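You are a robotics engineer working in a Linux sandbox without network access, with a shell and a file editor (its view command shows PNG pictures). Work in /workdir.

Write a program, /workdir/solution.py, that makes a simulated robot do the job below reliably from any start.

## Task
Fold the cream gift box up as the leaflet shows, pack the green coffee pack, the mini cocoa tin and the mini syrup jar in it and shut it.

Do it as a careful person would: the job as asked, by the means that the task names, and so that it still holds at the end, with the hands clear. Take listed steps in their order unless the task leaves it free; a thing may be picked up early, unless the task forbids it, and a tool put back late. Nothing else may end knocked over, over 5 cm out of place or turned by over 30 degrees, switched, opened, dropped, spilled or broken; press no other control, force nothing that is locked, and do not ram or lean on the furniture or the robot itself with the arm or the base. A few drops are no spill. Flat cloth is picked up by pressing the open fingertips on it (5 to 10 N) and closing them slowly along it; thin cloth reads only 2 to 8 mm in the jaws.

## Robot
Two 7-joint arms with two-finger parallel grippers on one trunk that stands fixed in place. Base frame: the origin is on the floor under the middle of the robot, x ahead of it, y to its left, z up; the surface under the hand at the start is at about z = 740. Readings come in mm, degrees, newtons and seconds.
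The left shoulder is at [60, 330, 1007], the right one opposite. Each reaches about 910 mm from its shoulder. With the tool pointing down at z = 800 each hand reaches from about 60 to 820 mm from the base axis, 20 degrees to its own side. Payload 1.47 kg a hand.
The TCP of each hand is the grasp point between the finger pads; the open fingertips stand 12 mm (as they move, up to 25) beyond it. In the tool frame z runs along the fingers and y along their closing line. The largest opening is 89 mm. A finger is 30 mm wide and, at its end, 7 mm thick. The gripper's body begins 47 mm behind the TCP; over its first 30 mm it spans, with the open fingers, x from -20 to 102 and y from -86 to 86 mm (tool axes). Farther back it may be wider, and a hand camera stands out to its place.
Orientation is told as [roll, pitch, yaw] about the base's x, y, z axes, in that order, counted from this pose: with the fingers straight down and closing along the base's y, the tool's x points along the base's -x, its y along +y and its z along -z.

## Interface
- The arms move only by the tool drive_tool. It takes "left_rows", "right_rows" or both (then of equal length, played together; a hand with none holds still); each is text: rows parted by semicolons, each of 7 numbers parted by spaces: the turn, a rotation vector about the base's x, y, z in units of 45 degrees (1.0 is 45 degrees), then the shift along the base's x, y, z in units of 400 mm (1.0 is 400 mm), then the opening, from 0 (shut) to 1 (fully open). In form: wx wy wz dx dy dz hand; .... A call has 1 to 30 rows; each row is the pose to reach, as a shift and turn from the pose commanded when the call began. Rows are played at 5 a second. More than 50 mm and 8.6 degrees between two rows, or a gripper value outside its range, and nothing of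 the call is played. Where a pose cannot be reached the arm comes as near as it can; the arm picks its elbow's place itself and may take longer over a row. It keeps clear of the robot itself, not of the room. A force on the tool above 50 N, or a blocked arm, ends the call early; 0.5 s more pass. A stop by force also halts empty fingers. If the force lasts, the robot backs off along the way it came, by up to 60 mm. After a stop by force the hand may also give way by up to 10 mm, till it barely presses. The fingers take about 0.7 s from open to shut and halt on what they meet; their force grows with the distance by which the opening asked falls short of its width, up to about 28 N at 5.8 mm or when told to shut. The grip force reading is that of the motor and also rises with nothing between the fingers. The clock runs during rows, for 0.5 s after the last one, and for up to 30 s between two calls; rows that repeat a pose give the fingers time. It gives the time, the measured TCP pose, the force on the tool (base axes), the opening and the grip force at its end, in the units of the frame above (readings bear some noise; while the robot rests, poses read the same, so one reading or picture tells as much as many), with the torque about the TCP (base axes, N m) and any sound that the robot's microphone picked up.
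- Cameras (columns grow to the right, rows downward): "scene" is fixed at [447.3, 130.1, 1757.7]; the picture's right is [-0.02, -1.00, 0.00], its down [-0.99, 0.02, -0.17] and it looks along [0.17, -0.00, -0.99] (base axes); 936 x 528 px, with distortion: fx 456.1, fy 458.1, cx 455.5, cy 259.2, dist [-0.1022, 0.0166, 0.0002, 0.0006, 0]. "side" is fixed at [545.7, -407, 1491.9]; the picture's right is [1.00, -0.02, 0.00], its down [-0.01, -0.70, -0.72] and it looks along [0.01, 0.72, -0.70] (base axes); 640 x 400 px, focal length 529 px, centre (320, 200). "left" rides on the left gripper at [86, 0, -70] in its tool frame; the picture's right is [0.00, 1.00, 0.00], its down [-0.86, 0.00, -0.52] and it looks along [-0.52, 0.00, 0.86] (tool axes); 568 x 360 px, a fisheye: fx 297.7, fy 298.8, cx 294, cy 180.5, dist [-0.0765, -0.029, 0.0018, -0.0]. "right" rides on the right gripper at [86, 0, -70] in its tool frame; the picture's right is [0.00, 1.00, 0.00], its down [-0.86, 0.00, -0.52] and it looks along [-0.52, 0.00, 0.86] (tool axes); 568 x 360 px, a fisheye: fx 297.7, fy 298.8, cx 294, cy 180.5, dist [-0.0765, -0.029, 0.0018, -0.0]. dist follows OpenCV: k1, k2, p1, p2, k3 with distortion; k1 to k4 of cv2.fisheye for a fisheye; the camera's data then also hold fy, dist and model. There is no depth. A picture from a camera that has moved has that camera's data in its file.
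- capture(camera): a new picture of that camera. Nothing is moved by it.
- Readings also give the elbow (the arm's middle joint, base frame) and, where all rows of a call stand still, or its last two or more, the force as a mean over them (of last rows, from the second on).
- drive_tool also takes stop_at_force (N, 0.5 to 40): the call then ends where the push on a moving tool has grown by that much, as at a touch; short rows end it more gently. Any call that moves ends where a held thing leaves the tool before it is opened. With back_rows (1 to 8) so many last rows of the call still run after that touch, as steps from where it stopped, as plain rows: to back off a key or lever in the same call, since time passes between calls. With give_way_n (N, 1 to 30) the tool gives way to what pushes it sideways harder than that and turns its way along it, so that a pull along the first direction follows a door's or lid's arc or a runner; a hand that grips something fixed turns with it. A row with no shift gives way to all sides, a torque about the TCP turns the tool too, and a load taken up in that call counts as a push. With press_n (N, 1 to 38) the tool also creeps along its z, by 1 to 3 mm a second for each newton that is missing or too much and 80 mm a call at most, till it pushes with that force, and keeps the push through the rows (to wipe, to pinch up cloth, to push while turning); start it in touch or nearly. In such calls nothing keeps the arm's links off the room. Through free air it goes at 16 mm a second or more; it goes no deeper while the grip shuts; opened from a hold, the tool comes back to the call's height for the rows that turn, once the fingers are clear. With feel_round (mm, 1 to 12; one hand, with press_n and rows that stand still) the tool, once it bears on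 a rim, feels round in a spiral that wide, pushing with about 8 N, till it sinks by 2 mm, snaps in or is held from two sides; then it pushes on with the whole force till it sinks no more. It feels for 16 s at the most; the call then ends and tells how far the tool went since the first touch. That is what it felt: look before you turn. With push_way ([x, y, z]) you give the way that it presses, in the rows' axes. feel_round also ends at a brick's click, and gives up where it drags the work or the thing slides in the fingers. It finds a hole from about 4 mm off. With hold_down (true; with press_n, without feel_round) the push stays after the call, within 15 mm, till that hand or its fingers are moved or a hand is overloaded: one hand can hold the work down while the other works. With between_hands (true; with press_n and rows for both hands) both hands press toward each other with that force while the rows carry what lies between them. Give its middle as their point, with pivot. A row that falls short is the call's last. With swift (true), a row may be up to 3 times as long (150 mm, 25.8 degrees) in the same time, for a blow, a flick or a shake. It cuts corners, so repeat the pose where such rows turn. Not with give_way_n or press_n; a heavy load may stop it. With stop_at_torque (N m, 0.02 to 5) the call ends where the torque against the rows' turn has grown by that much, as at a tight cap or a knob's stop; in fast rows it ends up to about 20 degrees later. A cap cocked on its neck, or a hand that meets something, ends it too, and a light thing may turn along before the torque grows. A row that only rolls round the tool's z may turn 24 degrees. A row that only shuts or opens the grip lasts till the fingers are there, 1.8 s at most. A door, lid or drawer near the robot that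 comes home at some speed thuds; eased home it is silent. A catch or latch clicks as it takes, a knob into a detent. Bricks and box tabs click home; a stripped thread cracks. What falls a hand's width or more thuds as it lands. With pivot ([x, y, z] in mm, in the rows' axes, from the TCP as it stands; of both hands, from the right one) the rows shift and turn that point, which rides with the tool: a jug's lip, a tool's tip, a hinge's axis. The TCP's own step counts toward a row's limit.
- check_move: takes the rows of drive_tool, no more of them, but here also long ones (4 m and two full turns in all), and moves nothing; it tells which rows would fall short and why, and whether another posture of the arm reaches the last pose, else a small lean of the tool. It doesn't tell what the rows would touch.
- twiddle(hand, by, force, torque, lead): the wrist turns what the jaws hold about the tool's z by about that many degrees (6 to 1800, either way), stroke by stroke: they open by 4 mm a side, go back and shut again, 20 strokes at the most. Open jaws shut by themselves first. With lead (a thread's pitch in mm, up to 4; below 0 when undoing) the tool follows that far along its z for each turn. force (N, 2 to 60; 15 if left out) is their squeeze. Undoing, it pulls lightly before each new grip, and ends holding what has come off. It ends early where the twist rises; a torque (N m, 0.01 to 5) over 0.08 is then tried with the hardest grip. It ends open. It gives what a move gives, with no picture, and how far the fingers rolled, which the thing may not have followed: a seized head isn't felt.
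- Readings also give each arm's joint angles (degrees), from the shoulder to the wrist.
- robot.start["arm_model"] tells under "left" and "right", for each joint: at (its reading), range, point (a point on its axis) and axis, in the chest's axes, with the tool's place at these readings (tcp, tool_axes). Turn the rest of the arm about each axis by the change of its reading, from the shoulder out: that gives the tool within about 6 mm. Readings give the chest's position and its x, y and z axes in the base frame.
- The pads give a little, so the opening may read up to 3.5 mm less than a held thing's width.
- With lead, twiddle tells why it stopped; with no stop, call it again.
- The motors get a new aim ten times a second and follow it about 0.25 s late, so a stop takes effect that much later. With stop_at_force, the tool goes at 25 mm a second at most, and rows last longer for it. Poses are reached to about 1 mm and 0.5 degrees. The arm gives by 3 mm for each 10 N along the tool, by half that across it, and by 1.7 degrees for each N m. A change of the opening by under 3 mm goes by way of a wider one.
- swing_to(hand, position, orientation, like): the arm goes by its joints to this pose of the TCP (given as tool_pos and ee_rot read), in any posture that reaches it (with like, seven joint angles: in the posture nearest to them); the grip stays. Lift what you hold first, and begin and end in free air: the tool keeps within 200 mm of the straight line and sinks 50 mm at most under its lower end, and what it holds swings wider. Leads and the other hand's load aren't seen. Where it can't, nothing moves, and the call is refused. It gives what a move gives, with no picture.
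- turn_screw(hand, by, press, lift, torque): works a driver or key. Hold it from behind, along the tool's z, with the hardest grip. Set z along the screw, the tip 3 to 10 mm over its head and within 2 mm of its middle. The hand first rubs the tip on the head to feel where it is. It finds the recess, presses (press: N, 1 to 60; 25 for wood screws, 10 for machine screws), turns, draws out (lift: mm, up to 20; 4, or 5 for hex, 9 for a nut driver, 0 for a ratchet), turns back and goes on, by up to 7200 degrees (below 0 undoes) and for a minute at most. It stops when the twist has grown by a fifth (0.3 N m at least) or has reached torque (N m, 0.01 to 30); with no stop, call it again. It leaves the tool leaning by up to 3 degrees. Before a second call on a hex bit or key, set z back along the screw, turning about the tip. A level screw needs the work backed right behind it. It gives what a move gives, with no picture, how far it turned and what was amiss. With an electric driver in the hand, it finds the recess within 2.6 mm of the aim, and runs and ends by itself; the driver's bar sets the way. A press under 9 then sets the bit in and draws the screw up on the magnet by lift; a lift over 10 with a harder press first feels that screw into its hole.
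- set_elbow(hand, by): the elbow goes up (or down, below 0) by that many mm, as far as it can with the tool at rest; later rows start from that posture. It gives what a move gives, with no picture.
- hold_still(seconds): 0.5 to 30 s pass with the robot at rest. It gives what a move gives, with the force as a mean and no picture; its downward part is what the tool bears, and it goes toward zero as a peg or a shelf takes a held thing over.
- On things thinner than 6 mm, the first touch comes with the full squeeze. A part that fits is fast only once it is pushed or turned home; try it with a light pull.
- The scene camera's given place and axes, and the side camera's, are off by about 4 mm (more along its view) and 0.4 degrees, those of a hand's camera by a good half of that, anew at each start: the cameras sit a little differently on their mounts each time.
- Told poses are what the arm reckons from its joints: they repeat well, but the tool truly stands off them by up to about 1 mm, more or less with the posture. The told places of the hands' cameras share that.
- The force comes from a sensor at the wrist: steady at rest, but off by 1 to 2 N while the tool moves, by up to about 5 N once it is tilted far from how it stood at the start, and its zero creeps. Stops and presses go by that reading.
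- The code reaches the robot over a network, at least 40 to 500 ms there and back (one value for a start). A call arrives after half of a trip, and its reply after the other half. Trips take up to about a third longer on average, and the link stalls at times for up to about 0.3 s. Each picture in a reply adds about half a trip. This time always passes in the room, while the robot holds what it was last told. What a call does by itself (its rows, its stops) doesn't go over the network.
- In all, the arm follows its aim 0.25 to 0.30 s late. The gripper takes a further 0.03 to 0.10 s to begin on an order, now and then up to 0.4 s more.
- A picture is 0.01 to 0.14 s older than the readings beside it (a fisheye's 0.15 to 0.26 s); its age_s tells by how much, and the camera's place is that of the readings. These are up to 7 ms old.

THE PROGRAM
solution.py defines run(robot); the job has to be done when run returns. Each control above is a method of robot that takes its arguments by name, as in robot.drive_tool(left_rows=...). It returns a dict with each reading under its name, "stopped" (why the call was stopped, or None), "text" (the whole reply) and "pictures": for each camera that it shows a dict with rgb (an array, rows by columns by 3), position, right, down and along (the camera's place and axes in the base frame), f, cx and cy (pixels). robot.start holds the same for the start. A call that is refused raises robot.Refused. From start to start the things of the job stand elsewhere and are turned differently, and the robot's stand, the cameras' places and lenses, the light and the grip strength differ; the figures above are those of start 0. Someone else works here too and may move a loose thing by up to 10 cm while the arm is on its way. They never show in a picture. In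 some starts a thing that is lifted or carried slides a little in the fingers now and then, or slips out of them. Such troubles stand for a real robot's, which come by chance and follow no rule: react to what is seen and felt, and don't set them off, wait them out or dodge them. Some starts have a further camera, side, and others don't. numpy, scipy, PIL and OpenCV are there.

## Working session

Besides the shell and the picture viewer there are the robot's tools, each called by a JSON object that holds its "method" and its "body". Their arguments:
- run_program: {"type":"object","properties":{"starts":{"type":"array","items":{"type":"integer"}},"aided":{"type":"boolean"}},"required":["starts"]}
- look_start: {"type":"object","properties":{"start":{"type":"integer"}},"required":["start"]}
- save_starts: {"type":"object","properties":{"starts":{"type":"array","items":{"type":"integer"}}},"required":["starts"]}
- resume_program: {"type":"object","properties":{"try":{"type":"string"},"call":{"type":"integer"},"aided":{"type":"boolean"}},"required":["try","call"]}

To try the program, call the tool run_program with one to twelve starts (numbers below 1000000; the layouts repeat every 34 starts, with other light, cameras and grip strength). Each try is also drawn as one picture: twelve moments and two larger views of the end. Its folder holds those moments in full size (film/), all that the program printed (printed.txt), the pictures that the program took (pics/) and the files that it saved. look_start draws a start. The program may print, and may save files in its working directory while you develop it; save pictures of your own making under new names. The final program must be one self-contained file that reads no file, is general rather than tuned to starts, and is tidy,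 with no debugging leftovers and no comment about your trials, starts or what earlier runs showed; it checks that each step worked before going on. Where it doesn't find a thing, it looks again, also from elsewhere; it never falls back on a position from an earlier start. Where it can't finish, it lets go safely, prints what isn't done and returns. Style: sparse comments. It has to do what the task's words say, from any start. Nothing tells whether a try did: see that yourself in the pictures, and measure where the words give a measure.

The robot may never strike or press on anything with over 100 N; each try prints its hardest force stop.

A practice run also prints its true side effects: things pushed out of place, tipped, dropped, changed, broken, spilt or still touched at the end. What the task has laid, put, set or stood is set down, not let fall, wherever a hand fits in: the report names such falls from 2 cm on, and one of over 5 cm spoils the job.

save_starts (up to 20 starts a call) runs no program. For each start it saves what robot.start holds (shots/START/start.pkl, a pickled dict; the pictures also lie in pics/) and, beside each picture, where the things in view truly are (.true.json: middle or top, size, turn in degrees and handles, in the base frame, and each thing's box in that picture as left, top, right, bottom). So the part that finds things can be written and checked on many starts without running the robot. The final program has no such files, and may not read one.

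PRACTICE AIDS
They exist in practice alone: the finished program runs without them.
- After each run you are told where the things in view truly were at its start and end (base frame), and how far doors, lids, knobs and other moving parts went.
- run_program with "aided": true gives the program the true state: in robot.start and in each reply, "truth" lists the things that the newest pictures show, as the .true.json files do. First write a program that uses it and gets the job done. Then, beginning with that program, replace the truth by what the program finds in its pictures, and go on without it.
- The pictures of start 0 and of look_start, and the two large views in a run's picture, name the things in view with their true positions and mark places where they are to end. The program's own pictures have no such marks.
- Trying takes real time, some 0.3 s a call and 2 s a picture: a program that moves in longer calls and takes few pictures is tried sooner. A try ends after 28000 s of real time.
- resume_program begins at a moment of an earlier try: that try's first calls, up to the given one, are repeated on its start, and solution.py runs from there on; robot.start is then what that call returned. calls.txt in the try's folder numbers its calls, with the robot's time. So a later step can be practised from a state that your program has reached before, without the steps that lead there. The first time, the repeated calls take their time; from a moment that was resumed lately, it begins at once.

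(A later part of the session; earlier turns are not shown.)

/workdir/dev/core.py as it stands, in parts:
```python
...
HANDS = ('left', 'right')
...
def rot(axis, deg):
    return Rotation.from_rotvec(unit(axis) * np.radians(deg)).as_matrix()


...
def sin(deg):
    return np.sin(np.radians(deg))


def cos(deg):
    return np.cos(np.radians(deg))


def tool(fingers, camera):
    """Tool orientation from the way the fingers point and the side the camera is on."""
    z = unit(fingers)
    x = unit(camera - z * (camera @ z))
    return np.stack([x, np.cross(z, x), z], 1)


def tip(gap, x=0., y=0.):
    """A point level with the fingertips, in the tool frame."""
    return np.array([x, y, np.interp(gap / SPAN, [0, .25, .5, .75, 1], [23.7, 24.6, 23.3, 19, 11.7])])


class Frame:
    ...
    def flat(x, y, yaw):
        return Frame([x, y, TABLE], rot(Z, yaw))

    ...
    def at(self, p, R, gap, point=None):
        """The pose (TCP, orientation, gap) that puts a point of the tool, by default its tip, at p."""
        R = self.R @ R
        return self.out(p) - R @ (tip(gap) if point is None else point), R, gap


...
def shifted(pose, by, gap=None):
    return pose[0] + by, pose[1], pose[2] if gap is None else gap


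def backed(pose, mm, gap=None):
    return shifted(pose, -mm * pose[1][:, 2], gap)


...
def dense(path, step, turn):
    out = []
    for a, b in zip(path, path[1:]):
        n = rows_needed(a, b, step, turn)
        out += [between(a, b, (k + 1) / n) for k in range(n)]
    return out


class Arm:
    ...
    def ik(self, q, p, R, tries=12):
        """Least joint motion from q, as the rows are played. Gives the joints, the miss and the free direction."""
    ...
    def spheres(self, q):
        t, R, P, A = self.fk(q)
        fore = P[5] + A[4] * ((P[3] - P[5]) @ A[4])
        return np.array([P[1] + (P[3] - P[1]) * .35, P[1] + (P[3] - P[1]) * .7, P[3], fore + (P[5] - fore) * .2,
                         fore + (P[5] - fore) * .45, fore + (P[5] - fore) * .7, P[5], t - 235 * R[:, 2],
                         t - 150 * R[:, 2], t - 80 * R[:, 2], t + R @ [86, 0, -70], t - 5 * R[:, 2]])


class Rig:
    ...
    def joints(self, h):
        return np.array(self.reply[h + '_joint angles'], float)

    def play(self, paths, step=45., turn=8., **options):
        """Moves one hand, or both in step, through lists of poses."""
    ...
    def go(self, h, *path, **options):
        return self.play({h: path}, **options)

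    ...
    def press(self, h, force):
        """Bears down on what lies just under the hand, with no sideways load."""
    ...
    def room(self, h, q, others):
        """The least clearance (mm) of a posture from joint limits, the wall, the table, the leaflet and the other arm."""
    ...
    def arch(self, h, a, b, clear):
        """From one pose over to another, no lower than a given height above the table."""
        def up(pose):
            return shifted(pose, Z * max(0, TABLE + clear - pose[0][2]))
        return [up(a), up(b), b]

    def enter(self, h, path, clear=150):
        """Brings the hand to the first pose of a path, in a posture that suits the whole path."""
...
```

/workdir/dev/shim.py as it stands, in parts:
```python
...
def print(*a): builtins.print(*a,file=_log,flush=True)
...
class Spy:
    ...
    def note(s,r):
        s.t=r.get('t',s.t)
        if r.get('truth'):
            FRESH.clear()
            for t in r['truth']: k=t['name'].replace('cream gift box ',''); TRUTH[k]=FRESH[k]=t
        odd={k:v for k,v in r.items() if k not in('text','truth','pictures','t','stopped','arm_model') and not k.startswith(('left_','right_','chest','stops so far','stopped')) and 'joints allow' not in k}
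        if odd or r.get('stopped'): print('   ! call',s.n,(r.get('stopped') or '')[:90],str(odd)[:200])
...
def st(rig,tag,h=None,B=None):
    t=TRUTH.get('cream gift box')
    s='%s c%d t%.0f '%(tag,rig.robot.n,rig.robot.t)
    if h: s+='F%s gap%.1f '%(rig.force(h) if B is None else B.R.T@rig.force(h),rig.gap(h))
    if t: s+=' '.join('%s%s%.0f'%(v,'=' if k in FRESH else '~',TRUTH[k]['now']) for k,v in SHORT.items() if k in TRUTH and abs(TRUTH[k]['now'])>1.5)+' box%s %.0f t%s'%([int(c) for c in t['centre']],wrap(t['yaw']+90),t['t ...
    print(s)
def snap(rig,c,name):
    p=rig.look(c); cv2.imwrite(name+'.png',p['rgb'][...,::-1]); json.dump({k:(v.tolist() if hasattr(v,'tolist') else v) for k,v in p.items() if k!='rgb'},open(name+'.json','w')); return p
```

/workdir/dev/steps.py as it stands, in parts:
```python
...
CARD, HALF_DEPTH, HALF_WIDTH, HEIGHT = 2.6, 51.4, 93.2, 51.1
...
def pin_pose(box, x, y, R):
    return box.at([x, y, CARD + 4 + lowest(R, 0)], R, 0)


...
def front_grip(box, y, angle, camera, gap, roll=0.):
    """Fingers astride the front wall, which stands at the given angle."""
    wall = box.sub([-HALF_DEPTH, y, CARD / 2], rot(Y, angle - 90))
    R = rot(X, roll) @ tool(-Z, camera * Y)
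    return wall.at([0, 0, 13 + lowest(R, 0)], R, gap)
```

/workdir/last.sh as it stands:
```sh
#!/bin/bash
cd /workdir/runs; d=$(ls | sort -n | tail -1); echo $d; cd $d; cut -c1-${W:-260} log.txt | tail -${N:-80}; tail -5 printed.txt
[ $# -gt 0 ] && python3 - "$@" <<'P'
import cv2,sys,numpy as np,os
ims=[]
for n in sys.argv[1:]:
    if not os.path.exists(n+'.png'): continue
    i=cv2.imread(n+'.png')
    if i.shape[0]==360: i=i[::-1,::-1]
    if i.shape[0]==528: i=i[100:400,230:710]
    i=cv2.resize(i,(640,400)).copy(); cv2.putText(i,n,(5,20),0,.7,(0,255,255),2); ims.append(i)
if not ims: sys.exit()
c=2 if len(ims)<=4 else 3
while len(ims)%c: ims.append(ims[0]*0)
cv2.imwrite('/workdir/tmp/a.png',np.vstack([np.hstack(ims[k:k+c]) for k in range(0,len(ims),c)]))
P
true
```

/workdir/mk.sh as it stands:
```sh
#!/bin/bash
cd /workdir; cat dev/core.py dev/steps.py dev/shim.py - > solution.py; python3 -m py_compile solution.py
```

```bash
cd /workdir; ls runs/024_start0 runs/024_start0/film; cat runs/024_start0/log.txt; cat runs/023_start0/log.txt | cut -c1-220; ls tmp; cat dev/lib0.py | head -150
```

```text
runs/024_start0:
a.json
a.png
b.json
b.png
calls.txt
film
film.png
log.txt
pics
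printed.txt
solution.py

runs/024_start0/film:
00_0s.png
01_7s.png
02_12s.png
03_25s.png
04_31s.png
05_36s.png
06_41s.png
07_47s.png
08_55s.png
09_67s.png
10_67s.png
11_67s.png
   swing right [  85.  -37.  -58.  130.  -32.   74. -137.] [  84.  -36.  -57.  131.  -31.   73. -138.] 3.8
   ! call 4 stopped in row 19 (right hand): the force on the tool changed by as much as was asked; the {}
brown [ 560.2 -229.5  740.8]
   swing right [  69.  -23.  -33.  134.  -13.   66. -134.] [  67.  -22.  -31.  134.  -13.   66. -134.] 15.8
entered c8 t18  box[500, 100, 741] 1 t0
   swing left [-32. -21.  36. 137.  52.  69.  70.] [-30. -20.  35. 136.  51.  68.  71.] 21.8
pin c18 t31 F[-2.   0.4 29.7] gap0.0  box[500, 100, 741] 1 t0
lifted c31 t47 F[-4.8  0.2 -0.5] gap26.1 F=83 box[503, 99, 741] 3 t0
rest c32 t48 F=40 box[503, 99, 741] 3 t0
   swing right [ -9. -43.  51. 161.  20.  13. 113.] [ -9. -44.  52. 161.  22.  13. 112.] 55.1
2.9
pinch c37 t60 F[ 0.4 -2.   0. ] gap2.9 F=45 box[503, 100, 741] 3 t0
upright c40 t64 F[ 0.4 -0.4  2.1] gap2.9 F=89 box[503, 102, 743] 3 t1
carried c41 t67 F[0.1 0.4 0.8] gap2.9 F=89 box[465, -14, 742] 0 t0
   ! call 42  {'taken': ''}
   ! call 43  {'taken': ''}
0.38526536600000005
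up [ 0.7 -0.3  0.8] {'Lback ear': 1.1, 'Lfront ear': -8.7, 'front wall': 72.0, 'Rinner wall': 6.7, 'Rwall top': 7.6, 'Router wall': 84.3, 'Rfront ear': 87.3}[[579.0, 111.0, 741.0], -73.0, 0]
{'Lback ear': 1.1, 'Lfront ear': -8.7, 'front wall': 72.0, 'Rinner wall': 6.7, 'Rwall top': 7.6, 'Router wall': 84.3, 'Rfront ear': 87.3}[[579.0, 111.0, 741.0], -73.0, 0]
top40 [ 0.5 -1.   2.7] {'Lback ear': 1.1, 'Lfront ear': -8.7, 'front wall': 71.2, 'Rinner wall': 11.5, 'Rwall top': 14.0, 'Router wall': 98.4, 'Rfront ear': 120.9}[[579.0, 111.0, 741.0], -73.0, 0]
top95 [-0.1  1.1  5.4] {'Lback ear': 1.1, 'Lfront ear': -8.7, 'front wall': 67.1, 'Rinner wall': 9.2, 'Rwall top': 66.8, 'Router wall': 103.7, 'Rfront ear': 137.5}[[579.0, 111.0, 741.0], -73.0, 0]
{'Lback ear': 1.1, 'Lfront ear': -8.7, 'front wall': 67.0, 'Rinner wall': 9.1, 'Rwall top': 66.8, 'Router wall': 103.7, 'Rfront ear': 137.3}[[579.0, 111.0, 741.0], -73.0, 0]
rest {'Lback ear': 1.1, 'Lfront ear': -8.7, 'front wall': 66.5, 'Rinner wall': 1.4, 'Rwall top': 31.6, 'Router wall': 103.7, 'Rfront ear': 137.3}[[579.0, 111.0, 741.0], -73.0, 0]
{'Lback ear': 1.1, 'Lfront ear': -8.7, 'front wall': 66.5, 'Rinner wall': 1.4, 'Rwall top': 31.6, 'Router wall': 103.7, 'Rfront ear': 137.3}[[579.0, 111.0, 741.0], -73.0, 0]
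a.png
an.py
b.png
cam.py
kin.py
lay.py
log.txt
m0.png
m1.png
m2.png
o0.png
o1.png
summ.py
import numpy as np, time, json, cv2
from scipy.spatial.transform import Rotation as Ro
np.set_printoptions(precision=1,suppress=True,linewidth=200)
R0=np.diag([-1.,1.,-1.])
def E(*a): return Ro.from_euler('xyz',a,degrees=True).as_matrix()@R0
def rot(axis,deg):
    a=np.array(axis,float); return Ro.from_rotvec(a/np.linalg.norm(a)*deg,degrees=True).as_matrix()
def frame(z,x):
    z=np.array(z,float); z/=np.linalg.norm(z); x=np.array(x,float); x=x-z*(x@z); x/=np.linalg.norm(x)
    return np.stack([x,np.cross(z,x),z],1)
class Bot:
    def __init__(s,robot):
        s.robot=robot; s.r=robot.start; s.cmd={}; s.n=0; s.truth={}
        for h in('left','right'):
            s.sync(h); s.cmd[h][2]=round(s.r[h+'_finger_gap']/88.7,2) if s.r[h+'_finger_gap']>3 else 0.
        s.note(s.r)
    def note(s,r):
        for t in r.get('truth') or []: s.truth[t['name'].replace('cream gift box ','')]=t
    def pose(s,h): return np.array(s.r[h+'_tool_pos'],float),E(*s.r[h+'_ee_rot'])
    def sync(s,h):
        g=s.cmd[h][2] if h in s.cmd else 1.
        s.cmd[h]=[*s.pose(h),g]
    def dense(s,h,way,step,turn):
        p0,Ra,g0=s.cmd[h]; out=[]
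        for p,R,g in way:
            p=p0 if p is None else np.array(p,float); R=Ra if R is None else R; g=g0 if g is None else g
            rv=Ro.from_matrix(R@Ra.T).as_rotvec(); n=int(max(np.linalg.norm(p-p0)/step,np.degrees(np.linalg.norm(rv))/turn)-1e-6)+1
            for k in range(1,n+1): out.append((p0+(p-p0)*k/n,Ro.from_rotvec(rv*k/n).as_matrix()@Ra,g))
            p0,Ra,g0=p,R,g
        return out
    def text(s,h,rows):
        p0,Ra,_=s.cmd[h]
        return ';'.join(' '.join('%.5f'%v for v in[*(Ro.from_matrix(R@Ra.T).as_rotvec(degrees=True)/45),*((p-p0)/400),g]) for p,R,g in rows)
    def play(s,ways,step=40,turn=8,**o):
        d={h:s.dense(h,w,step,turn) for h,w in ways.items()}; n=max(map(len,d.values()))
        for h in d: d[h]+=[d[h][-1]]*(n-len(d[h]))
        for i in range(0,n,30):
            s.r=r=s.robot.drive_tool(**{h+'_rows':s.text(h,d[h][i:i+30]) for h in d},**o); s.note(r)
            odd={k:v for k,v in r.items() if k not in('text','truth','pictures','t','stopped') and not k.startswith(('left_','right_','chest')) and 'joints allow' not in k and 'stops so far' not in k and not k.startswith('stopped')}
            if odd or r['stopped']: print('   !',(r['stopped'] or '')[:70],odd)
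            for h in d:
                s.cmd[h]=list(d[h][i:i+30][-1])
                if r['stopped'] or 'press_n' in o or 'give_way_n' in o or any('out of reach' in k for k in r): s.sync(h)
            if r['stopped']: break
        return r
    def go(s,h,p=None,R=None,g=None,**o): return s.play({h:[(p,R,g)]},**o)
    def cap(s,c,name=None):
        q=s.robot.capture(camera=c); s.note(q); p=q['pictures'][c]
        if name: cv2.imwrite(name+'.png',p['rgb'][...,::-1]); json.dump({k:(v.tolist() if hasattr(v,'tolist') else v) for k,v in p.items() if k!='rgb'},open(name+'.json','w'))
        return p
    def show(s,h,tag=''):
        r=s.r; print(tag,'t',r['t'],h,'p',r[h+'_tool_pos'],'e',np.array(r[h+'_tool_pos'])-s.cmd[h][0],'rot',r[h+'_ee_rot'],'F',r[h+'_force'],'gap',r[h+'_finger_gap'])
TIP=23.7
def ang(b,*keys):
    print('     ',{k:v['now'] for k,v in b.truth.items() if 'now' in v and (abs(v['now'])>1 if not keys else k in keys)},b.truth['cream gift box']['centre'],b.truth['cream gift box']['yaw'],b.truth['cream gift box']['tilt'])
class Box:
    def __init__(s,x,y,yaw): s.o=np.array([x,y,740.]); s.R=rot([0,0,1],yaw)
    def tip(s,p,R,g=0):
        R=s.R@R; return s.o+s.R@np.array(p,float)-R[:,2]*TIP,R,g
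    def where(s,b,h):
        p,R=b.pose(h); return s.R.T@(p+R[:,2]*TIP-s.o)
X,Y,Z=np.eye(3)
import builtins
_log=open('log.txt','w')
def print(*a): builtins.print(*a,file=_log,flush=True)
def st(b,B,h,tag=''):
    print(tag,'t',b.r['t'],h[0],B.where(b,h),'F',B.R.T@b.r[h+'_force'],{k:v['now'] for k,v in b.truth.items() if 'now' in v and abs(v['now'])>1},b.truth['cream gift box']['centre'],b.truth['cream gift box']['yaw'],b.truth['cream gift box']['tilt'])
def skew(a): return np.array([[0,-a[2],a[1]],[a[2],0,-a[0]],[-a[1],a[0],0]])
class Arm:
    def __init__(s,m):
        s.a=np.array(m['axis'],float); s.a/=np.linalg.norm(s.a,axis=1)[:,None]; s.p=np.array(m['point'])+[0,0,1007.]; s.q0=np.array(m['at'])
        s.t=np.array(m['tcp'])+[0,0,1007.]; s.R=Ro.from_matrix(np.array(m['tool_axes']).T).as_matrix(); s.lim=np.array(m['range']); s.K=[skew(a) for a in s.a]
    def fk(s,q):
        R=np.eye(3); t=np.zeros(3); P=[]; A=[]
        for a,p,K,d in zip(s.a,s.p,s.K,np.radians(q-s.q0)):
            P.append(R@p+t); A.append(R@a); Q=np.eye(3)+np.sin(d)*K+(1-np.cos(d))*K@K; t=R@(p-Q@p)+t; R=R@Q
        return R@s.t+t,R@s.R,np.array(P),np.array(A)
    def ik(s,q,p,R,n=30):
        q=np.array(q,float)
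        for i in range(n):
            t,Q,P,A=s.fk(q); e=np.r_[(p-t)/300,Ro.from_matrix(R@Q.T).as_rotvec()]
            if np.abs(e).max()<3e-4: break
            J=np.vstack([np.cross(A,t-P).T/300,A.T]); d=J.T@np.linalg.solve(J@J.T+1e-4*np.eye(6),e); q+=np.degrees(d*min(1,.3/np.abs(d).max()))
        return q,np.abs(e).max()*300
    def posture(s,p,R):
        w=p-R[:,2]*247-s.p[0]; sg=np.sign(s.a[0,2]); az=np.degrees(np.arctan2(w[1],w[0])); ca=np.degrees(np.arctan2(R[1,0],R[0,0]))
        q=np.array([sg*az,20,0,100,0,60,-sg*((ca-az+180)%360-180)]); t,Q,_,_=s.fk(q); rv=Ro.from_matrix(R@Q.T).as_rotvec()
        for k in np.linspace(.1,1,10): q,e=s.ik(q,t+(p-t)*k,Ro.from_rotvec(rv*k).as_matrix()@Q)
        q[6]=(q[6]+180)%360-180
        return q,e
def swing(b,h,pose):
    p,R,g=pose; A=Arm(MODEL[h])
    q,e=A.posture(p,R)
    if abs(g-b.cmd[h][2])>.01: b.go(h,g=g)
    b.r=b.robot.swing_to(hand=h,position=[float(v) for v in p],orientation=[float(v) for v in Ro.from_matrix(R@R0.T).as_euler('xyz',degrees=True)],like=[float(v) for v in q]); b.note(b.r)
    b.cmd[h]=[p,R,g]; print('swing',h,q,np.array(b.r[h+'_joint angles']),b.pose(h)[0]-p,b.r['t'],b.r['stopped'])
def hold(b,B,h,uv,R,n=15,g=0):
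    b.play({h:[B.tip([*uv,12],R,g)]})
    b.play({h:[B.tip([*uv,-3],R,g)]},step=2,stop_at_force=4)
    b.play({h:[(None,None,None)]*5},press_n=n,push_way=[0,0,-1],hold_down=True); st(b,B,h,'hold')
def reach(g): return np.interp(g,[0,.25,.5,.75,1],[23.7,24.6,23.3,19,11.7])
def pad(B,p,R,side,g=1):
    R=B.R@R; return B.o+B.R@np.array(p,float)-R[:,2]*reach(g)-R[:,1]*side*g*44.35,R,g
def padat(b,B,h,side):
    p,R=b.pose(h); g=b.cmd[h][2]; return B.R.T@(p+R[:,2]*reach(g)+R[:,1]*side*g*44.35-B.o)
def boxnow(b):
    t=b.truth['cream gift box']; return Box(*t['centre'][:2],t['yaw']+90.3)
MODEL={'left': {'at': [-66.89, -62.67, 31.98, 135.38, 28.77, 101.67, 135.32], 'range': [[-175.0, 175.0], [-116.0, 118.0], [-175.0, 175.0], [-3.0, 181.0], [-175.0, 175.0], [-95.0, 178.0], [-175.0, 175.0]], 'point': [[60.0, 330.0, 0.0], [60.0, 330.0, 0.0], [-42.2, 90.6, 134.5], [-8.6, 98.5, 174.1], [246.7, 297.7, 310.0], [246.7, 297.7, 310.0], [301.0, 350.9, 213.0]], 'axis': [[0.0, 0.0, -1.0], [-0.9198, 0.3925, 0.0], [0.3487, 0.8171, -0.4592], [-0.6847, 0.5566, 0.4705], [-0.6977, -0.6872, -0.2025], [-0.7016, 0.7126, -0.001], [-0.0009, 0.0006, 1.0]], 'slides': [False, False, False, False, False, False, False], 'tcp': [301.1, 350.8, 63.2], 'tool_axes': [[-1.0, 0.0021, -0.0009], [0.0021, 1.0, -0.0006], [0.0009, -0.0006, -1.0]]}, 'right': {'at': [36.18, 12.6, 6.88, 90.8, -1.54, 76.71, -136.75], 'range': [[-175.0, 175.0], [-116.0, 118.0], [-175.0, 175.0], [-3.0, 181.0], [-175.0, 175.0], [-95.0, 178.0], [-175.0, 175.0]], 'point': [[60.0, -330.0, 0.0], [60.0, -330.0, 0.0], [111.6, -292.3, 285.9], [148.9, -257.2, 274.6], [406.1, -18.1, 271.1], [406.1, -18.1, 271.1], [461.5, 34.0, 174.1]], 'axis': [[0.0, 0.0, 1.0], [-0.5903, 0.8072, 0.0], [0.1761, 0.1288, 0.9759], [-0.6804, 0.7323, 0.0261], [0.7088, 0.6668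, -0.2302], [-0.6852, 0.7284, -0.0001], [-0.0001, -0.0003, -1.0]], 'slides': [False, False, False, False, False, False, False], 'tcp': [461.4, 33.9, 24.3], 'tool_axes': [[-1.0, -0.0001, 0.0001], [-0.0001, 1.0, -0.0003], [-0.0001, -0.0003, -1.0]]}}
def at(B,p,R,q,g):
    R=B.R@R; return B.o+B.R@np.array(p,float)-R@np.array(q,float),R,g
def whereq(b,B,h,q):
    p,R=b.pose(h); return B.R.T@(p+R@np.array(q,float)-B.o)
def corner(x,side,g): return np.array([x,side*g*44.35,reach(g)])
def drop(R,q,side,g):
    C=[corner(x,side,g)+[0,side*t,0] for x in(-15,15) for t in(0,6)]
    return (R@np.array(q))[2]-min((R@c)[2] for c in C)
def F(b,h): return np.array(b.r[h+'_force'],float)
def feel(b,h,d,force,far,step=1.,f0=None):
    d=np.array(d,float); f0=F(b,h) if f0 is None else f0; gone=0
    while gone<far:
        f=-(F(b,h)-f0)@d
        if f>=force: return f
        s=step if f<1 else float(np.clip((force-f)/4+.15,.3,3)); gone+=s
        b.go(h,b.cmd[h][0]+d*s)
    return None
def hold2(b,B,h,uv,R,n=20,g=0):
    q=np.array([0,0,reach(g)]); z=2.6+max((R@np.array([x,y,0]))[2] for x in(-15,15) for y in(-6,6))
    b.play({h:[at(B,[*uv,z+3],R,q,g)]}); f0=F(b,h)
    feel(b,h,-Z,4,8,1.5)
    for k in range(6):
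        f=F(b,h)-f0
        if abs(f[2]-n)<3 and np.hypot(*f[:2])<2.5: break
        b.go(h,b.cmd[h][0]+[f[0]/5,f[1]/5,np.clip((f[2]-n)/4,-3,3)]); print('   hold',f)
    print('held',whereq(b,B,h,q),F(b,h)-f0,b.r['t'])
def cm(b,B,h,q): return B.R.T@(b.cmd[h][0]+b.cmd[h][1]@q-B.o)

def sub(B,u,v,yaw):
    p=B.o+B.R@[u,v,0]; return Box(p[0],p[1],np.degrees(np.arctan2(B.R[1,0],B.R[0,0]))+yaw)
def state(b): 
    t=b.truth['cream gift box']
    return str({k.replace('left ','L').replace('right ','R'):v['now'] for k,v in b.truth.items() if 'now' in v and abs(v['now'])>1})+str([t['centre'],t['yaw'],t['tilt']])
def lift(b,h,Bf,L,P,ths,g=.3,roll=7,rep=lambda t:0):
    # Bf: frame with origin on the table at the edge, x inward
    Rv=frame(-Z,-X); s=g*44.35+3; T=reach(g)
    c1=np.array([-15,s,T]); c2=np.array([-15,-s,T])
    def ori(lean,yaw,r): return rot(Y,-lean)@rot(Z,yaw)@rot(X,r)@Rv
    def dr(R,q): return (R@q)[2]-min((R@np.array([x,y,T]))[2] for x in(-15,15) for y in(-s-3,s+3))
    R=ori(0,-4,-.7)
    b.play({h:[at(Bf,[-6,s,25],R,c1,g),at(Bf,[-6,s,2.5],R,c1,g)]}); f0=F(b,h)
    feel(b,h,-Z,1.,8,.8); b.go(h,b.cmd[h][0]+Z*(.2+(F(b,h)-f0)[2]/3))
```

View /workdir/start0/pics/000_side.png

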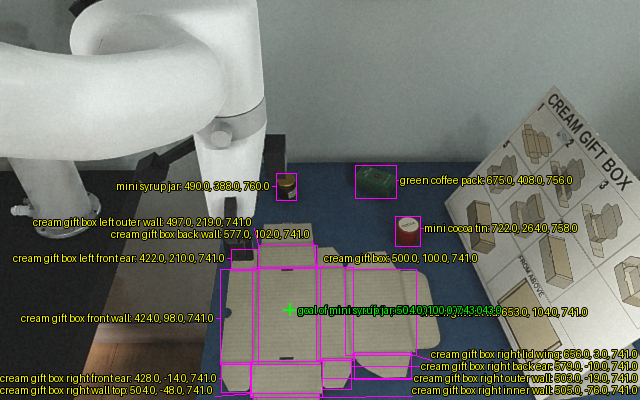

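```bash
cd /workdir; cat >> dev/steps.py <<'E'
def raise_back(rig, box, y):
    """With the front wall in the right hand: creases the back wall's hinge, then bends it well past upright."""
    def tipped(angle):
        by = CARD / 2 * sin(angle) * 0 + 2 * HALF_DEPTH * np.array([1 - cos(angle), 0, sin(angle)])
        return shifted(front_grip(box, y, 90, -1, 0), box.R @ by)

    pin = pin_pose(box, 72, 55, rot(Y, 12) @ rot(X, -25) @ tool(-Z, X))
    rig.enter('left', [backed(pin, 60), pin], clear=120)
    rig.go('left', pin)
    rig.press('left', 30)
    st(rig,'pinned','left')
    rig.go('right', *[tipped(a) for a in range(10, 41, 10)], step=12)
    st(rig,'tipped','right')
    rig.go('right', *[tipped(a) for a in range(50, 71, 10)], step=12)
    st(rig,'tipped','right'); snap(rig,'side','b1')
    rig.go('right', *[tipped(a) for a in (60, 50, 40, 35)], step=18)
    st(rig,'tipped','right')
    rig.go('left', backed(rig.cmd['left'], 15), step=8)
    upright = tool(-Z, X)
    rig.go('left', backed(rig.cmd['left'], 60), box.at([150, 40, 160], upright, 0))
    rig.go('right', *[tipped(a) for a in (25, 15, 5, 0)], step=18)
    st(rig,'lowered','right'); snap(rig,'side','b2')

    def push(angle, r, below):
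        return box.at([HALF_DEPTH + r * cos(angle), 25, r * sin(angle) - below], upright, 0, tip(0, -15))

    rig.go('left', push(40, 280, 0), push(25, 240, 40), push(25, 205, 30))
    rig.go('left', *[push(a, 196, 25) for a in range(30, 61, 10)], step=20)
    st(rig,'push60','left'); snap(rig,'side','c1')
    arc = [(70, 196, 25, 90), (80, 196, 25, 80), (90, 196, 30, 70), (98, 150, 0, 60), (105, 115, 0, 50), (115, 110, 0, 45)]
    rig.play({'left': [push(*a[:3]) for a in arc], 'right': [front_grip(box, y, a[3], -1, 0) for a in arc]}, step=20, turn=6)
    st(rig,'push115','left'); snap(rig,'side','c2')
    for a in (125,133,138,143,148):
        rig.go('left', push(a, 110, 0), step=12)
        st(rig,'push%d'%a,'left')
    snap(rig,'side','c3')
    rig.go('left', *[push(a, 110, 0) for a in (130,115,100)], push(98,150,0), push(90,196,0),push(90,230,0), step=20)
    st(rig,'released','left')
    rig.go('right', front_grip(box, y, 90, -1, 0), turn=6)
    st(rig,'front up','right'); snap(rig,'side','c4')


E
./mk.sh <<'E'
def run(robot):
    rig=Rig(Spy(robot)); rig.wall,rig.leaflet=500,800
    B=Frame.flat(465,-16,0)
    rig.cmd['right']=front_grip(B,-60,90,-1,0)
    raise_back(rig,B,-60)
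E
```

```text
(no output)
```

{"method": "resume_program", "body": {"try": "024_start0", "call": 43, "aided": true}}

```text
start 0: the program crashed; ended at 90 s after 18 calls; force stops 0; side effects: gift front is still touched; picture: runs/025_start0/film.png
truly, at the start (base frame, mm): cream gift box middle [500.0, 100.0, 741.0], turned -89.0 degrees; green coffee pack middle [675.0, 408.0, 756.0], turned -120.0 degrees; cream gift box inside top [504.0, 100.0, 743.0], turned -89.0 degrees; mini cocoa tin middle [722.0, 264.0, 758.0], turned 23.0 degrees; mini syrup jar middle [490.0, 388.0, 760.0], turned 74.0 degrees; cream gift box right front ear middle [428.0, -14.0, 741.0], turned to -0.0 degrees (shut 90.0, open 0.0); cream gift box right outer wall middle [503.0, -19.0, 741.0], turned to -0.0 degrees (shut 90.0, open 0.0); cream gift box front wall middle [424.0, 98.0, 741.0], turned to 0.0 degrees (shut 90.0, open 0.0); cream gift box right wall top middle [504.0, -48.0, 741.0], turned to -0.0 degrees (shut 90.0, open 0.0); cream gift box right inner wall middle [505.0, -76.0, 741.0], turned to 0.0 degrees (shut 90.0, open 0.0); cream gift box right back ear middle [579.0, -10.0, 741.0], turned to 0.0 degrees (shut 90.0, open 0.0); cream gift box back wall middle [577.0, 102.0, 741.0], turned to -0.0 degrees (shut 90.0, open 0.0); cream gift box left front ear middle [422.0, 210.0, 741.0], turned to -0.0 degrees (shut 90.0, open 0.0); cream gift box left outer wall middle [497.0, 219.0, 741.0], turned to -0.0 degrees (shut 90.0, open 0.0); cream gift box right lid wing middle [656.0, 3.0, 741.0], turned to 0.0 degrees (shut 90.0, open 0.0); cream gift box lid middle [653.0, 104.0, 741.0], turned to -0.0 degrees (shut 90.0, open 0.0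)
truly, at the end (base frame, mm): cream gift box middle [466.0, -14.0, 742.0], turned -90.0 degrees; green coffee pack middle [675.0, 408.0, 756.0], turned -120.0 degrees; cream gift box inside top [470.0, -14.0, 743.0], turned -90.0 degrees; mini cocoa tin middle [722.0, 264.0, 758.0], turned 23.0 degrees; mini syrup jar middle [490.0, 388.0, 760.0], turned 74.0 degrees; cream gift box right front ear middle [414.0, -126.0, 766.0], turned to 0.0 degrees (shut 90.0, open 0.0); cream gift box front wall middle [414.0, -14.0, 767.0], turned to 89.5 degrees (shut 90.0, open 0.0); cream gift box right outer wall middle [466.0, -133.0, 742.0], turned to 0.6 degrees (shut 90.0, open 0.0); cream gift box right wall top middle [466.0, -162.0, 742.0], turned to -0.0 degrees (shut 90.0, open 0.0); cream gift box tuck flap middle [670.0, -14.0, 822.0], turned to -0.0 degrees (shut 90.0, open 0.0); cream gift box right inner wall middle [466.0, -190.0, 743.0], turned to -0.0 degrees (shut 90.0, open 0.0); cream gift box right back ear middle [539.0, -126.0, 753.0], turned to 0.3 degrees (shut 90.0, open 0.0); cream gift box back wall middle [540.0, -14.0, 753.0], turned to 27.8 degrees (shut 90.0, open 0.0); cream gift box lid middle [606.0, -14.0, 789.0], turned to 0.4 degrees (shut 90.0, open 0.0); cream gift box left front ear middle [414.0, 98.0, 766.0], turned to 0.0 degrees (shut 90.0, open 0.0); cream gift box left lid wing middle [607.0, 87.0, 789.0], turned to 0.8 degrees (shut 90.0, open 0.0)
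truly, parts that move: cream gift box right front ear turns from 90 (shut) to 0 (open) degrees: -0 at the start, -0 to -0 on the way, 0 at the end; cream gift box right outer wall turns from 90 (shut) to 0 (open) degrees: -0 at the start, -0 to 0.6 on the way, 0.6 at the end; cream gift box front wall turns from 90 (shut) to 0 (open) degrees: 0 at the start, 0 to 89.6 on the way, 89.5 at the end; cream gift box right wall top turns from 90 (shut) to 0 (open) degrees: -0 at the start, -0 to -0 on the way, -0 at the end; cream gift box right inner wall turns from 90 (shut) to 0 (open) degrees: 0 at the start, 0 to 0 on the way, -0 at the end; cream gift box right back ear turns from 90 (shut) to 0 (open) degrees: 0 at the start, 0 to 0.3 on the way, 0.3 at the end; cream gift box back wall turns from 90 (shut) to 0 (open) degrees: -0 at the start, -0 to 68.8 on the way, 27.8 at the end; cream gift box left front ear turns from 90 (shut) to 0 (open) degrees: -0 at the start, -0 to -0 on the way, 0 at the end
Traceback (most recent call last):
  File "solution.py", line 498, in run
    raise_back(rig,B,-60)
    ~~~~~~~~~~^^^^^^^^^^^
  File "solution.py", line 433, in raise_back
    rig.go('left', push(40, 280, 0), push(25, 240, 40), push(25, 205, 30))
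    ~~~~~~^^^^^^^^^^^^^^^^^^^^^^^^^^^^^^^^^^^^^^^^^^^^^^^^^^^^^^^^^^^^^^^^
  File "solution.py", line 230, in go
    return self.play({h: path}, **options)
           ~~~~~~~~~^^^^^^^^^^^^^^^^^^^^^^
  File "solution.py", line 221, in play
    raise Trouble('the %s hand fell short' % h)
<run_path>.Trouble: the left hand fell short
```

```bash
cd /workdir; ./last.sh b1 b2 c1 c2 c3 c4
```

```text
025_start0
   ! call 0  {'taken': ''}
pinned c9 t79 F[-0.5 -0.9 27.2] gap0.0 F=89 box[465, -14, 742] 0 t1
tipped c10 t81 F[-2.1  0.7 -0.6] gap2.9 F=50 B=39 box[477, -14, 775] 0 t40
tipped c11 t83 F[-2.8  1.5 -1.3] gap2.9 F=21 B=69 box[498, -14, 790] 0 t69
   ! call 12  {'taken': ''}
tipped c13 t84 F[0.6 0.2 0.1] gap2.9 F=55 B=35 box[475, -14, 771] 0 t35
lowered c16 t88 F[0.3 0.5 2.5] gap2.9 F=90 B=28 box[465, -14, 742] 0 t0
   ! call 17  {'taken': ''}
   ! call 18  {'left hand out of reach, approached as far as the arm can': 'row 2 (row 2: the arm is stretched; short by 17.0 mm and 0.0 degrees)'}
    return self.play({h: path}, **options)
           ~~~~~~~~~^^^^^^^^^^^^^^^^^^^^^^
  File "solution.py", line 221, in play
    raise Trouble('the %s hand fell short' % h)
<run_path>.Trouble: the left hand fell short
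```

View /workdir/tmp/a.png

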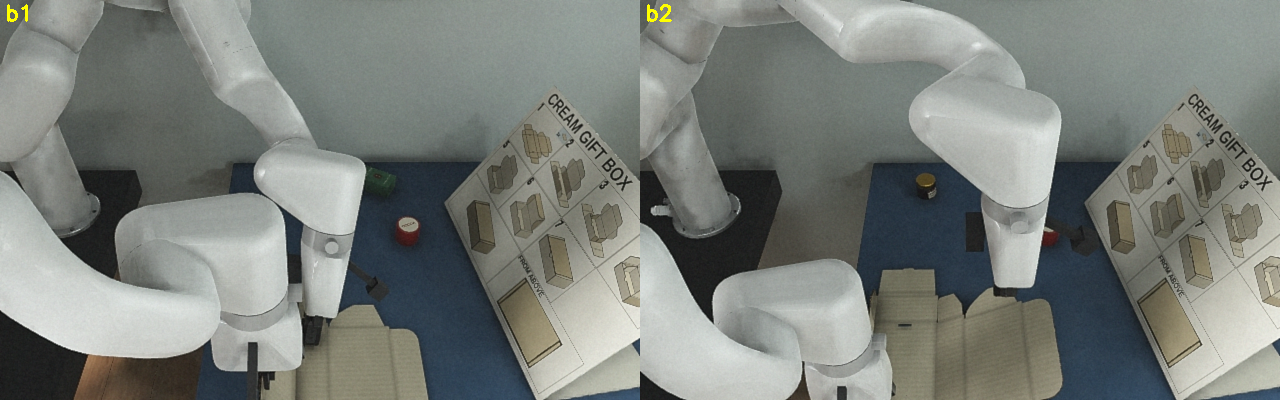

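```bash
cd /workdir; python3 - <<'E'
s=open('dev/steps.py').read()
i=s.index('def raise_back')
s=s[:i]+'''def raise_back(rig, box, y):
    """With the front wall in the right hand: creases the back wall's hinge, then bends it well past upright."""
    def tipped(angle):
        return shifted(front_grip(box, y, 90, -1, 0), box.R @ [1 - cos(angle), 0, sin(angle)] * 2 * HALF_DEPTH)

    leaning = rot(X, -35) @ tool(-Z, X)

    def push(angle, r, below):
        return box.at([HALF_DEPTH + r * cos(angle), 40, r * sin(angle) - below], leaning, 0, tip(0, -15))

    pin = pin_pose(box, 73, 50, rot(Y, 22) @ rot(X, -28) @ tool(-Z, X))
    rig.enter('left', [backed(pin, 60), pin, push(50, 230, 0), push(145, 110, 0)], clear=120)
    rig.go('left', pin)
    rig.press('left', 30)
    st(rig,'pinned','left')
    rig.go('right', *[tipped(a) for a in range(10, 91, 10)], step=18)
    st(rig,'tipped','right'); snap(rig,'side','b1')
    rig.go('right', *[tipped(a) for a in range(80, 39, -10)], step=18)
    st(rig,'tipped','right')
    rig.go('left', backed(rig.cmd['left'], 15), step=8)
    rig.go('left', backed(rig.cmd['left'], 60), push(50, 240, 0))
    rig.go('right', *[tipped(a) for a in (30, 20, 10, 0)], step=18)
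    st(rig,'lowered','right'); snap(rig,'side','b2')
    rig.go('left', push(38, 220, 0), push(35, 208, 20), *[push(a, 196, 22) for a in range(40, 61, 10)], step=20)
    st(rig,'push60','left'); snap(rig,'side','c1')
    arc = [(70, 196, 22, 90), (80, 196, 22, 80), (90, 196, 30, 70), (98, 150, 0, 60), (105, 115, 0, 50), (115, 110, 0, 45)]
    rig.play({'left': [push(*a[:3]) for a in arc], 'right': [front_grip(box, y, a[3], -1, 0) for a in arc]}, step=20, turn=6)
    st(rig,'push115','left'); snap(rig,'side','c2')
    for a in (125,133,138,143,148):
        rig.go('left', push(a, 110, 0), step=12)
        st(rig,'push%d'%a,'left')
    snap(rig,'side','c3')
    rig.go('left', *[push(a, 110, 0) for a in (130,115,100,85)], push(80,150,0), push(75,196,0),push(75,230,0), step=20)
    st(rig,'released','left')
    rig.go('right', front_grip(box, y, 90, -1, 0), turn=6)
    st(rig,'front up','right'); snap(rig,'side','c4')


'''
open('dev/steps.py','w').write(s)
E
./mk.sh <<'E'
def run(robot):
    rig=Rig(Spy(robot)); rig.wall,rig.leaflet=500,800
    B=Frame.flat(465,-16,0)
    rig.cmd['right']=front_grip(B,-60,90,-1,0)
    raise_back(rig,B,-60)
E
```

```text
(no output)
```

{"method": "resume_program", "body": {"try": "024_start0", "call": 43, "aided": true}}

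```text
start 0: the program crashed; ended at 69 s after 1 calls; force stops 0; side effects: gift front is still touched; picture: runs/026_start0/film.png
truly, at the start (base frame, mm): cream gift box middle [500.0, 100.0, 741.0], turned -89.0 degrees; green coffee pack middle [675.0, 408.0, 756.0], turned -120.0 degrees; cream gift box inside top [504.0, 100.0, 743.0], turned -89.0 degrees; mini cocoa tin middle [722.0, 264.0, 758.0], turned 23.0 degrees; mini syrup jar middle [490.0, 388.0, 760.0], turned 74.0 degrees; cream gift box right front ear middle [428.0, -14.0, 741.0], turned to -0.0 degrees (shut 90.0, open 0.0); cream gift box right outer wall middle [503.0, -19.0, 741.0], turned to -0.0 degrees (shut 90.0, open 0.0); cream gift box front wall middle [424.0, 98.0, 741.0], turned to 0.0 degrees (shut 90.0, open 0.0); cream gift box right wall top middle [504.0, -48.0, 741.0], turned to -0.0 degrees (shut 90.0, open 0.0); cream gift box right inner wall middle [505.0, -76.0, 741.0], turned to 0.0 degrees (shut 90.0, open 0.0); cream gift box right back ear middle [579.0, -10.0, 741.0], turned to 0.0 degrees (shut 90.0, open 0.0); cream gift box back wall middle [577.0, 102.0, 741.0], turned to -0.0 degrees (shut 90.0, open 0.0); cream gift box left front ear middle [422.0, 210.0, 741.0], turned to -0.0 degrees (shut 90.0, open 0.0); cream gift box left outer wall middle [497.0, 219.0, 741.0], turned to -0.0 degrees (shut 90.0, open 0.0); cream gift box right lid wing middle [656.0, 3.0, 741.0], turned to 0.0 degrees (shut 90.0, open 0.0); cream gift box lid middle [653.0, 104.0, 741.0], turned to -0.0 degrees (shut 90.0, open 0.0)
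truly, at the end (base frame, mm): cream gift box middle [465.0, -14.0, 742.0], turned -90.0 degrees; green coffee pack middle [675.0, 408.0, 756.0], turned -120.0 degrees; cream gift box inside top [469.0, -14.0, 744.0], turned -90.0 degrees; mini cocoa tin middle [722.0, 264.0, 758.0], turned 23.0 degrees; cream gift box right front ear middle [414.0, -127.0, 766.0], turned to 0.0 degrees (shut 90.0, open 0.0); cream gift box front wall middle [413.0, -15.0, 768.0], turned to 88.9 degrees (shut 90.0, open 0.0); cream gift box right outer wall middle [465.0, -133.0, 742.0], turned to 0.4 degrees (shut 90.0, open 0.0); cream gift box right wall top middle [466.0, -162.0, 742.0], turned to -0.0 degrees (shut 90.0, open 0.0); cream gift box left back ear middle [540.0, 98.0, 742.0], turned to 0.0 degrees (shut 90.0, open 0.0); cream gift box right inner wall middle [466.0, -190.0, 742.0], turned to -0.0 degrees (shut 90.0, open 0.0); cream gift box left wall top middle [464.0, 133.0, 742.0], turned to -0.0 degrees (shut 90.0, open 0.0); cream gift box left inner wall middle [464.0, 161.0, 742.0], turned to -0.0 degrees (shut 90.0, open 0.0); cream gift box left outer wall middle [464.0, 105.0, 742.0], turned to 0.0 degrees (shut 90.0, open 0.0); cream gift box right back ear middle [541.0, -126.0, 742.0], turned to 0.3 degrees (shut 90.0, open 0.0); cream gift box back wall middle [542.0, -14.0, 742.0], turned to 0.5 degrees (shut 90.0, open 0.0); cream gift box left front ear middle [413.0, 97.0, 767.0], turned to 0.0 degrees (shut 90.0, open 0.0)
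truly, parts that move: cream gift box right front ear turns from 90 (shut) to 0 (open) degrees: -0 at the start, -0 to -0 on the way, 0 at the end; cream gift box right outer wall turns from 90 (shut) to 0 (open) degrees: -0 at the start, -0 to 0.4 on the way, 0.4 at the end; cream gift box front wall turns from 90 (shut) to 0 (open) degrees: 0 at the start, 0 to 89.2 on the way, 88.9 at the end; cream gift box right wall top turns from 90 (shut) to 0 (open) degrees: -0 at the start, -0 to -0 on the way, -0 at the end; cream gift box right inner wall turns from 90 (shut) to 0 (open) degrees: 0 at the start, 0 to 0 on the way, -0 at the end; cream gift box right back ear turns from 90 (shut) to 0 (open) degrees: 0 at the start, 0 to 0.3 on the way, 0.3 at the end; cream gift box back wall turns from 90 (shut) to 0 (open) degrees: -0 at the start, -0 to 0.5 on the way, 0.5 at the end; cream gift box left front ear turns from 90 (shut) to 0 (open) degrees: -0 at the start, -0 to -0 on the way, 0 at the end
Traceback (most recent call last):
  File "solution.py", line 494, in run
    raise_back(rig,B,-60)
    ~~~~~~~~~~^^^^^^^^^^^
  File "solution.py", line 418, in raise_back
    rig.enter('left', [backed(pin, 60), pin, push(50, 230, 0), push(145, 110, 0)], clear=120)
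    ~~~~~~~~~^^^^^^^^^^^^^^^^^^^^^^^^^^^^^^^^^^^^^^^^^^^^^^^^^^^^^^^^^^^^^^^^^^^^^^^^^^^^^^^^
  File "solution.py", line 320, in enter
    self.go(h, *direct)
    ~~~~~~~^^^^^^^^^^^^
  File "solution.py", line 230, in go
    return self.play({h: path}, **options)
           ~~~~~~~~~^^^^^^^^^^^^^^^^^^^^^^
  File "solution.py", line 215, in play
    raise Trouble('a move was stopped: ' + stopped)
<run_path>.Trouble: a move was stopped: stopped in row 8 (left hand): the arm was blocked; the commanded pose is now the measured one
```

```bash
cd /workdir; ./last.sh b1 b2 c1 c2 c3 c4
```

```text
026_start0
   ! call 0  {'taken': ''}
   ! call 1 stopped in row 8 (left hand): the arm was blocked; the commanded pose is now the measured  {'the left forearm leant on something, up to 16 N': ''}
    return self.play({h: path}, **options)
           ~~~~~~~~~^^^^^^^^^^^^^^^^^^^^^^
  File "solution.py", line 215, in play
    raise Trouble('a move was stopped: ' + stopped)
<run_path>.Trouble: a move was stopped: stopped in row 8 (left hand): the arm was blocked; the commanded pose is now the measured one
```

View /workdir/tmp/a.png

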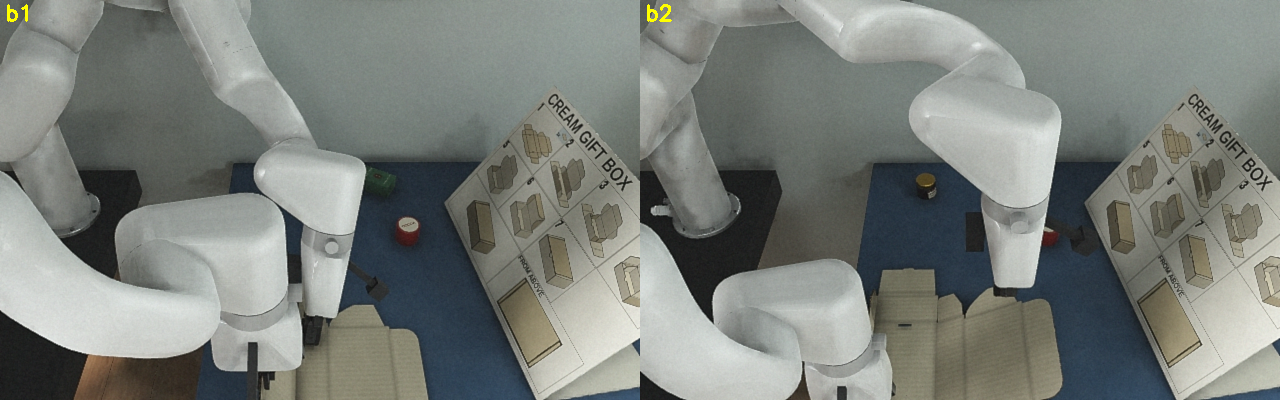

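```bash
cd /workdir; ls runs/026_start0/film runs/026_start0/pics; tail -3 runs/026_start0/calls.txt | cut -c1-1500; cat runs/026_start0/printed.txt | head -20
```

```text
runs/026_start0/film:
00_67s.png
01_67s.png
02_67s.png
03_67s.png
04_67s.png
05_67s.png
06_67s.png
07_67s.png
08_67s.png
09_69s.png
10_69s.png
11_69s.png

runs/026_start0/pics:
056_scene.json
056_scene.png
42 66.9 s capture
43 67.1 s capture
44 69.2 s drive_tool
Traceback (most recent call last):
  File "solution.py", line 494, in run
    raise_back(rig,B,-60)
    ~~~~~~~~~~^^^^^^^^^^^
  File "solution.py", line 418, in raise_back
    rig.enter('left', [backed(pin, 60), pin, push(50, 230, 0), push(145, 110, 0)], clear=120)
    ~~~~~~~~~^^^^^^^^^^^^^^^^^^^^^^^^^^^^^^^^^^^^^^^^^^^^^^^^^^^^^^^^^^^^^^^^^^^^^^^^^^^^^^^^
  File "solution.py", line 320, in enter
    self.go(h, *direct)
    ~~~~~~~^^^^^^^^^^^^
  File "solution.py", line 230, in go
    return self.play({h: path}, **options)
           ~~~~~~~~~^^^^^^^^^^^^^^^^^^^^^^
  File "solution.py", line 215, in play
    raise Trouble('a move was stopped: ' + stopped)
<run_path>.Trouble: a move was stopped: stopped in row 8 (left hand): the arm was blocked; the commanded pose is now the measured one
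```

View /workdir/runs/026_start0/film.png

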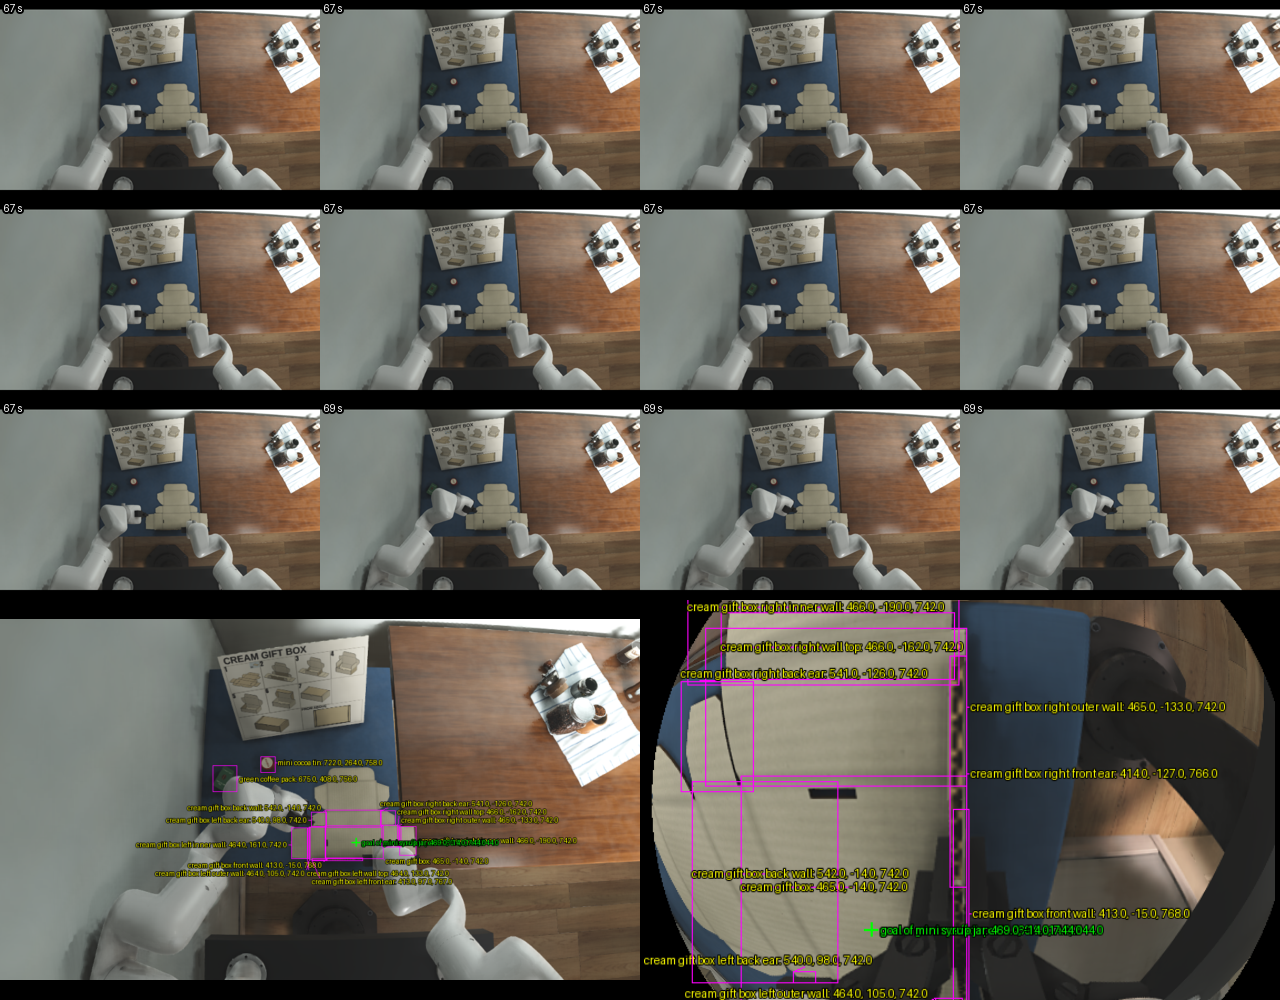

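```bash
cd /workdir; python3 - <<'E'
s=open('dev/shim.py').read()
s=s.replace("        s.t=r.get('t',s.t)\n","        s.t=r.get('t',s.t)\n        if 'left_joint angles' in r: _jl.write(json.dumps([s.n]+[r[h+k] for h in HANDS for k in('_joint angles','_tool_pos','_ee_rot','_elbow','_force','_finger_gap')])+'\\n'); _jl.flush()\n")
s=s.replace("def print(*a)","_jl=open('joints.txt','w')\ndef print(*a)")
open('dev/shim.py','w').write(s)
E
./mk.sh <<'E'
def run(robot):
    rig=Rig(Spy(robot)); rig.wall,rig.leaflet=500,800
    B=box=Frame.flat(465,-16,0)
    rig.cmd['right']=front_grip(B,-60,90,-1,0)
    h='left'
    pin = pin_pose(box, 73, 50, rot(Y, 22) @ rot(X, -28) @ tool(-Z, X))
    now=rig.cmd[h]; q=rig.joints(h); print(q)
    others=rig.arm['right'].spheres(rig.joints('right'))
    for pose in dense([now]+rig.arch(h,now,backed(pin,60),120),45,16):
        q=rig.arm[h].ik(q,*pose[:2])[0]
        rig.go(h,pose)
        print(q.round(),rig.joints(h).round(),rig.room(h,q,others).round(),rig.room(h,rig.joints(h),others).round(),rig.reply['left_elbow'],rig.arm[h].spheres(rig.joints(h))[2])
E
```

```text
(no output)
```

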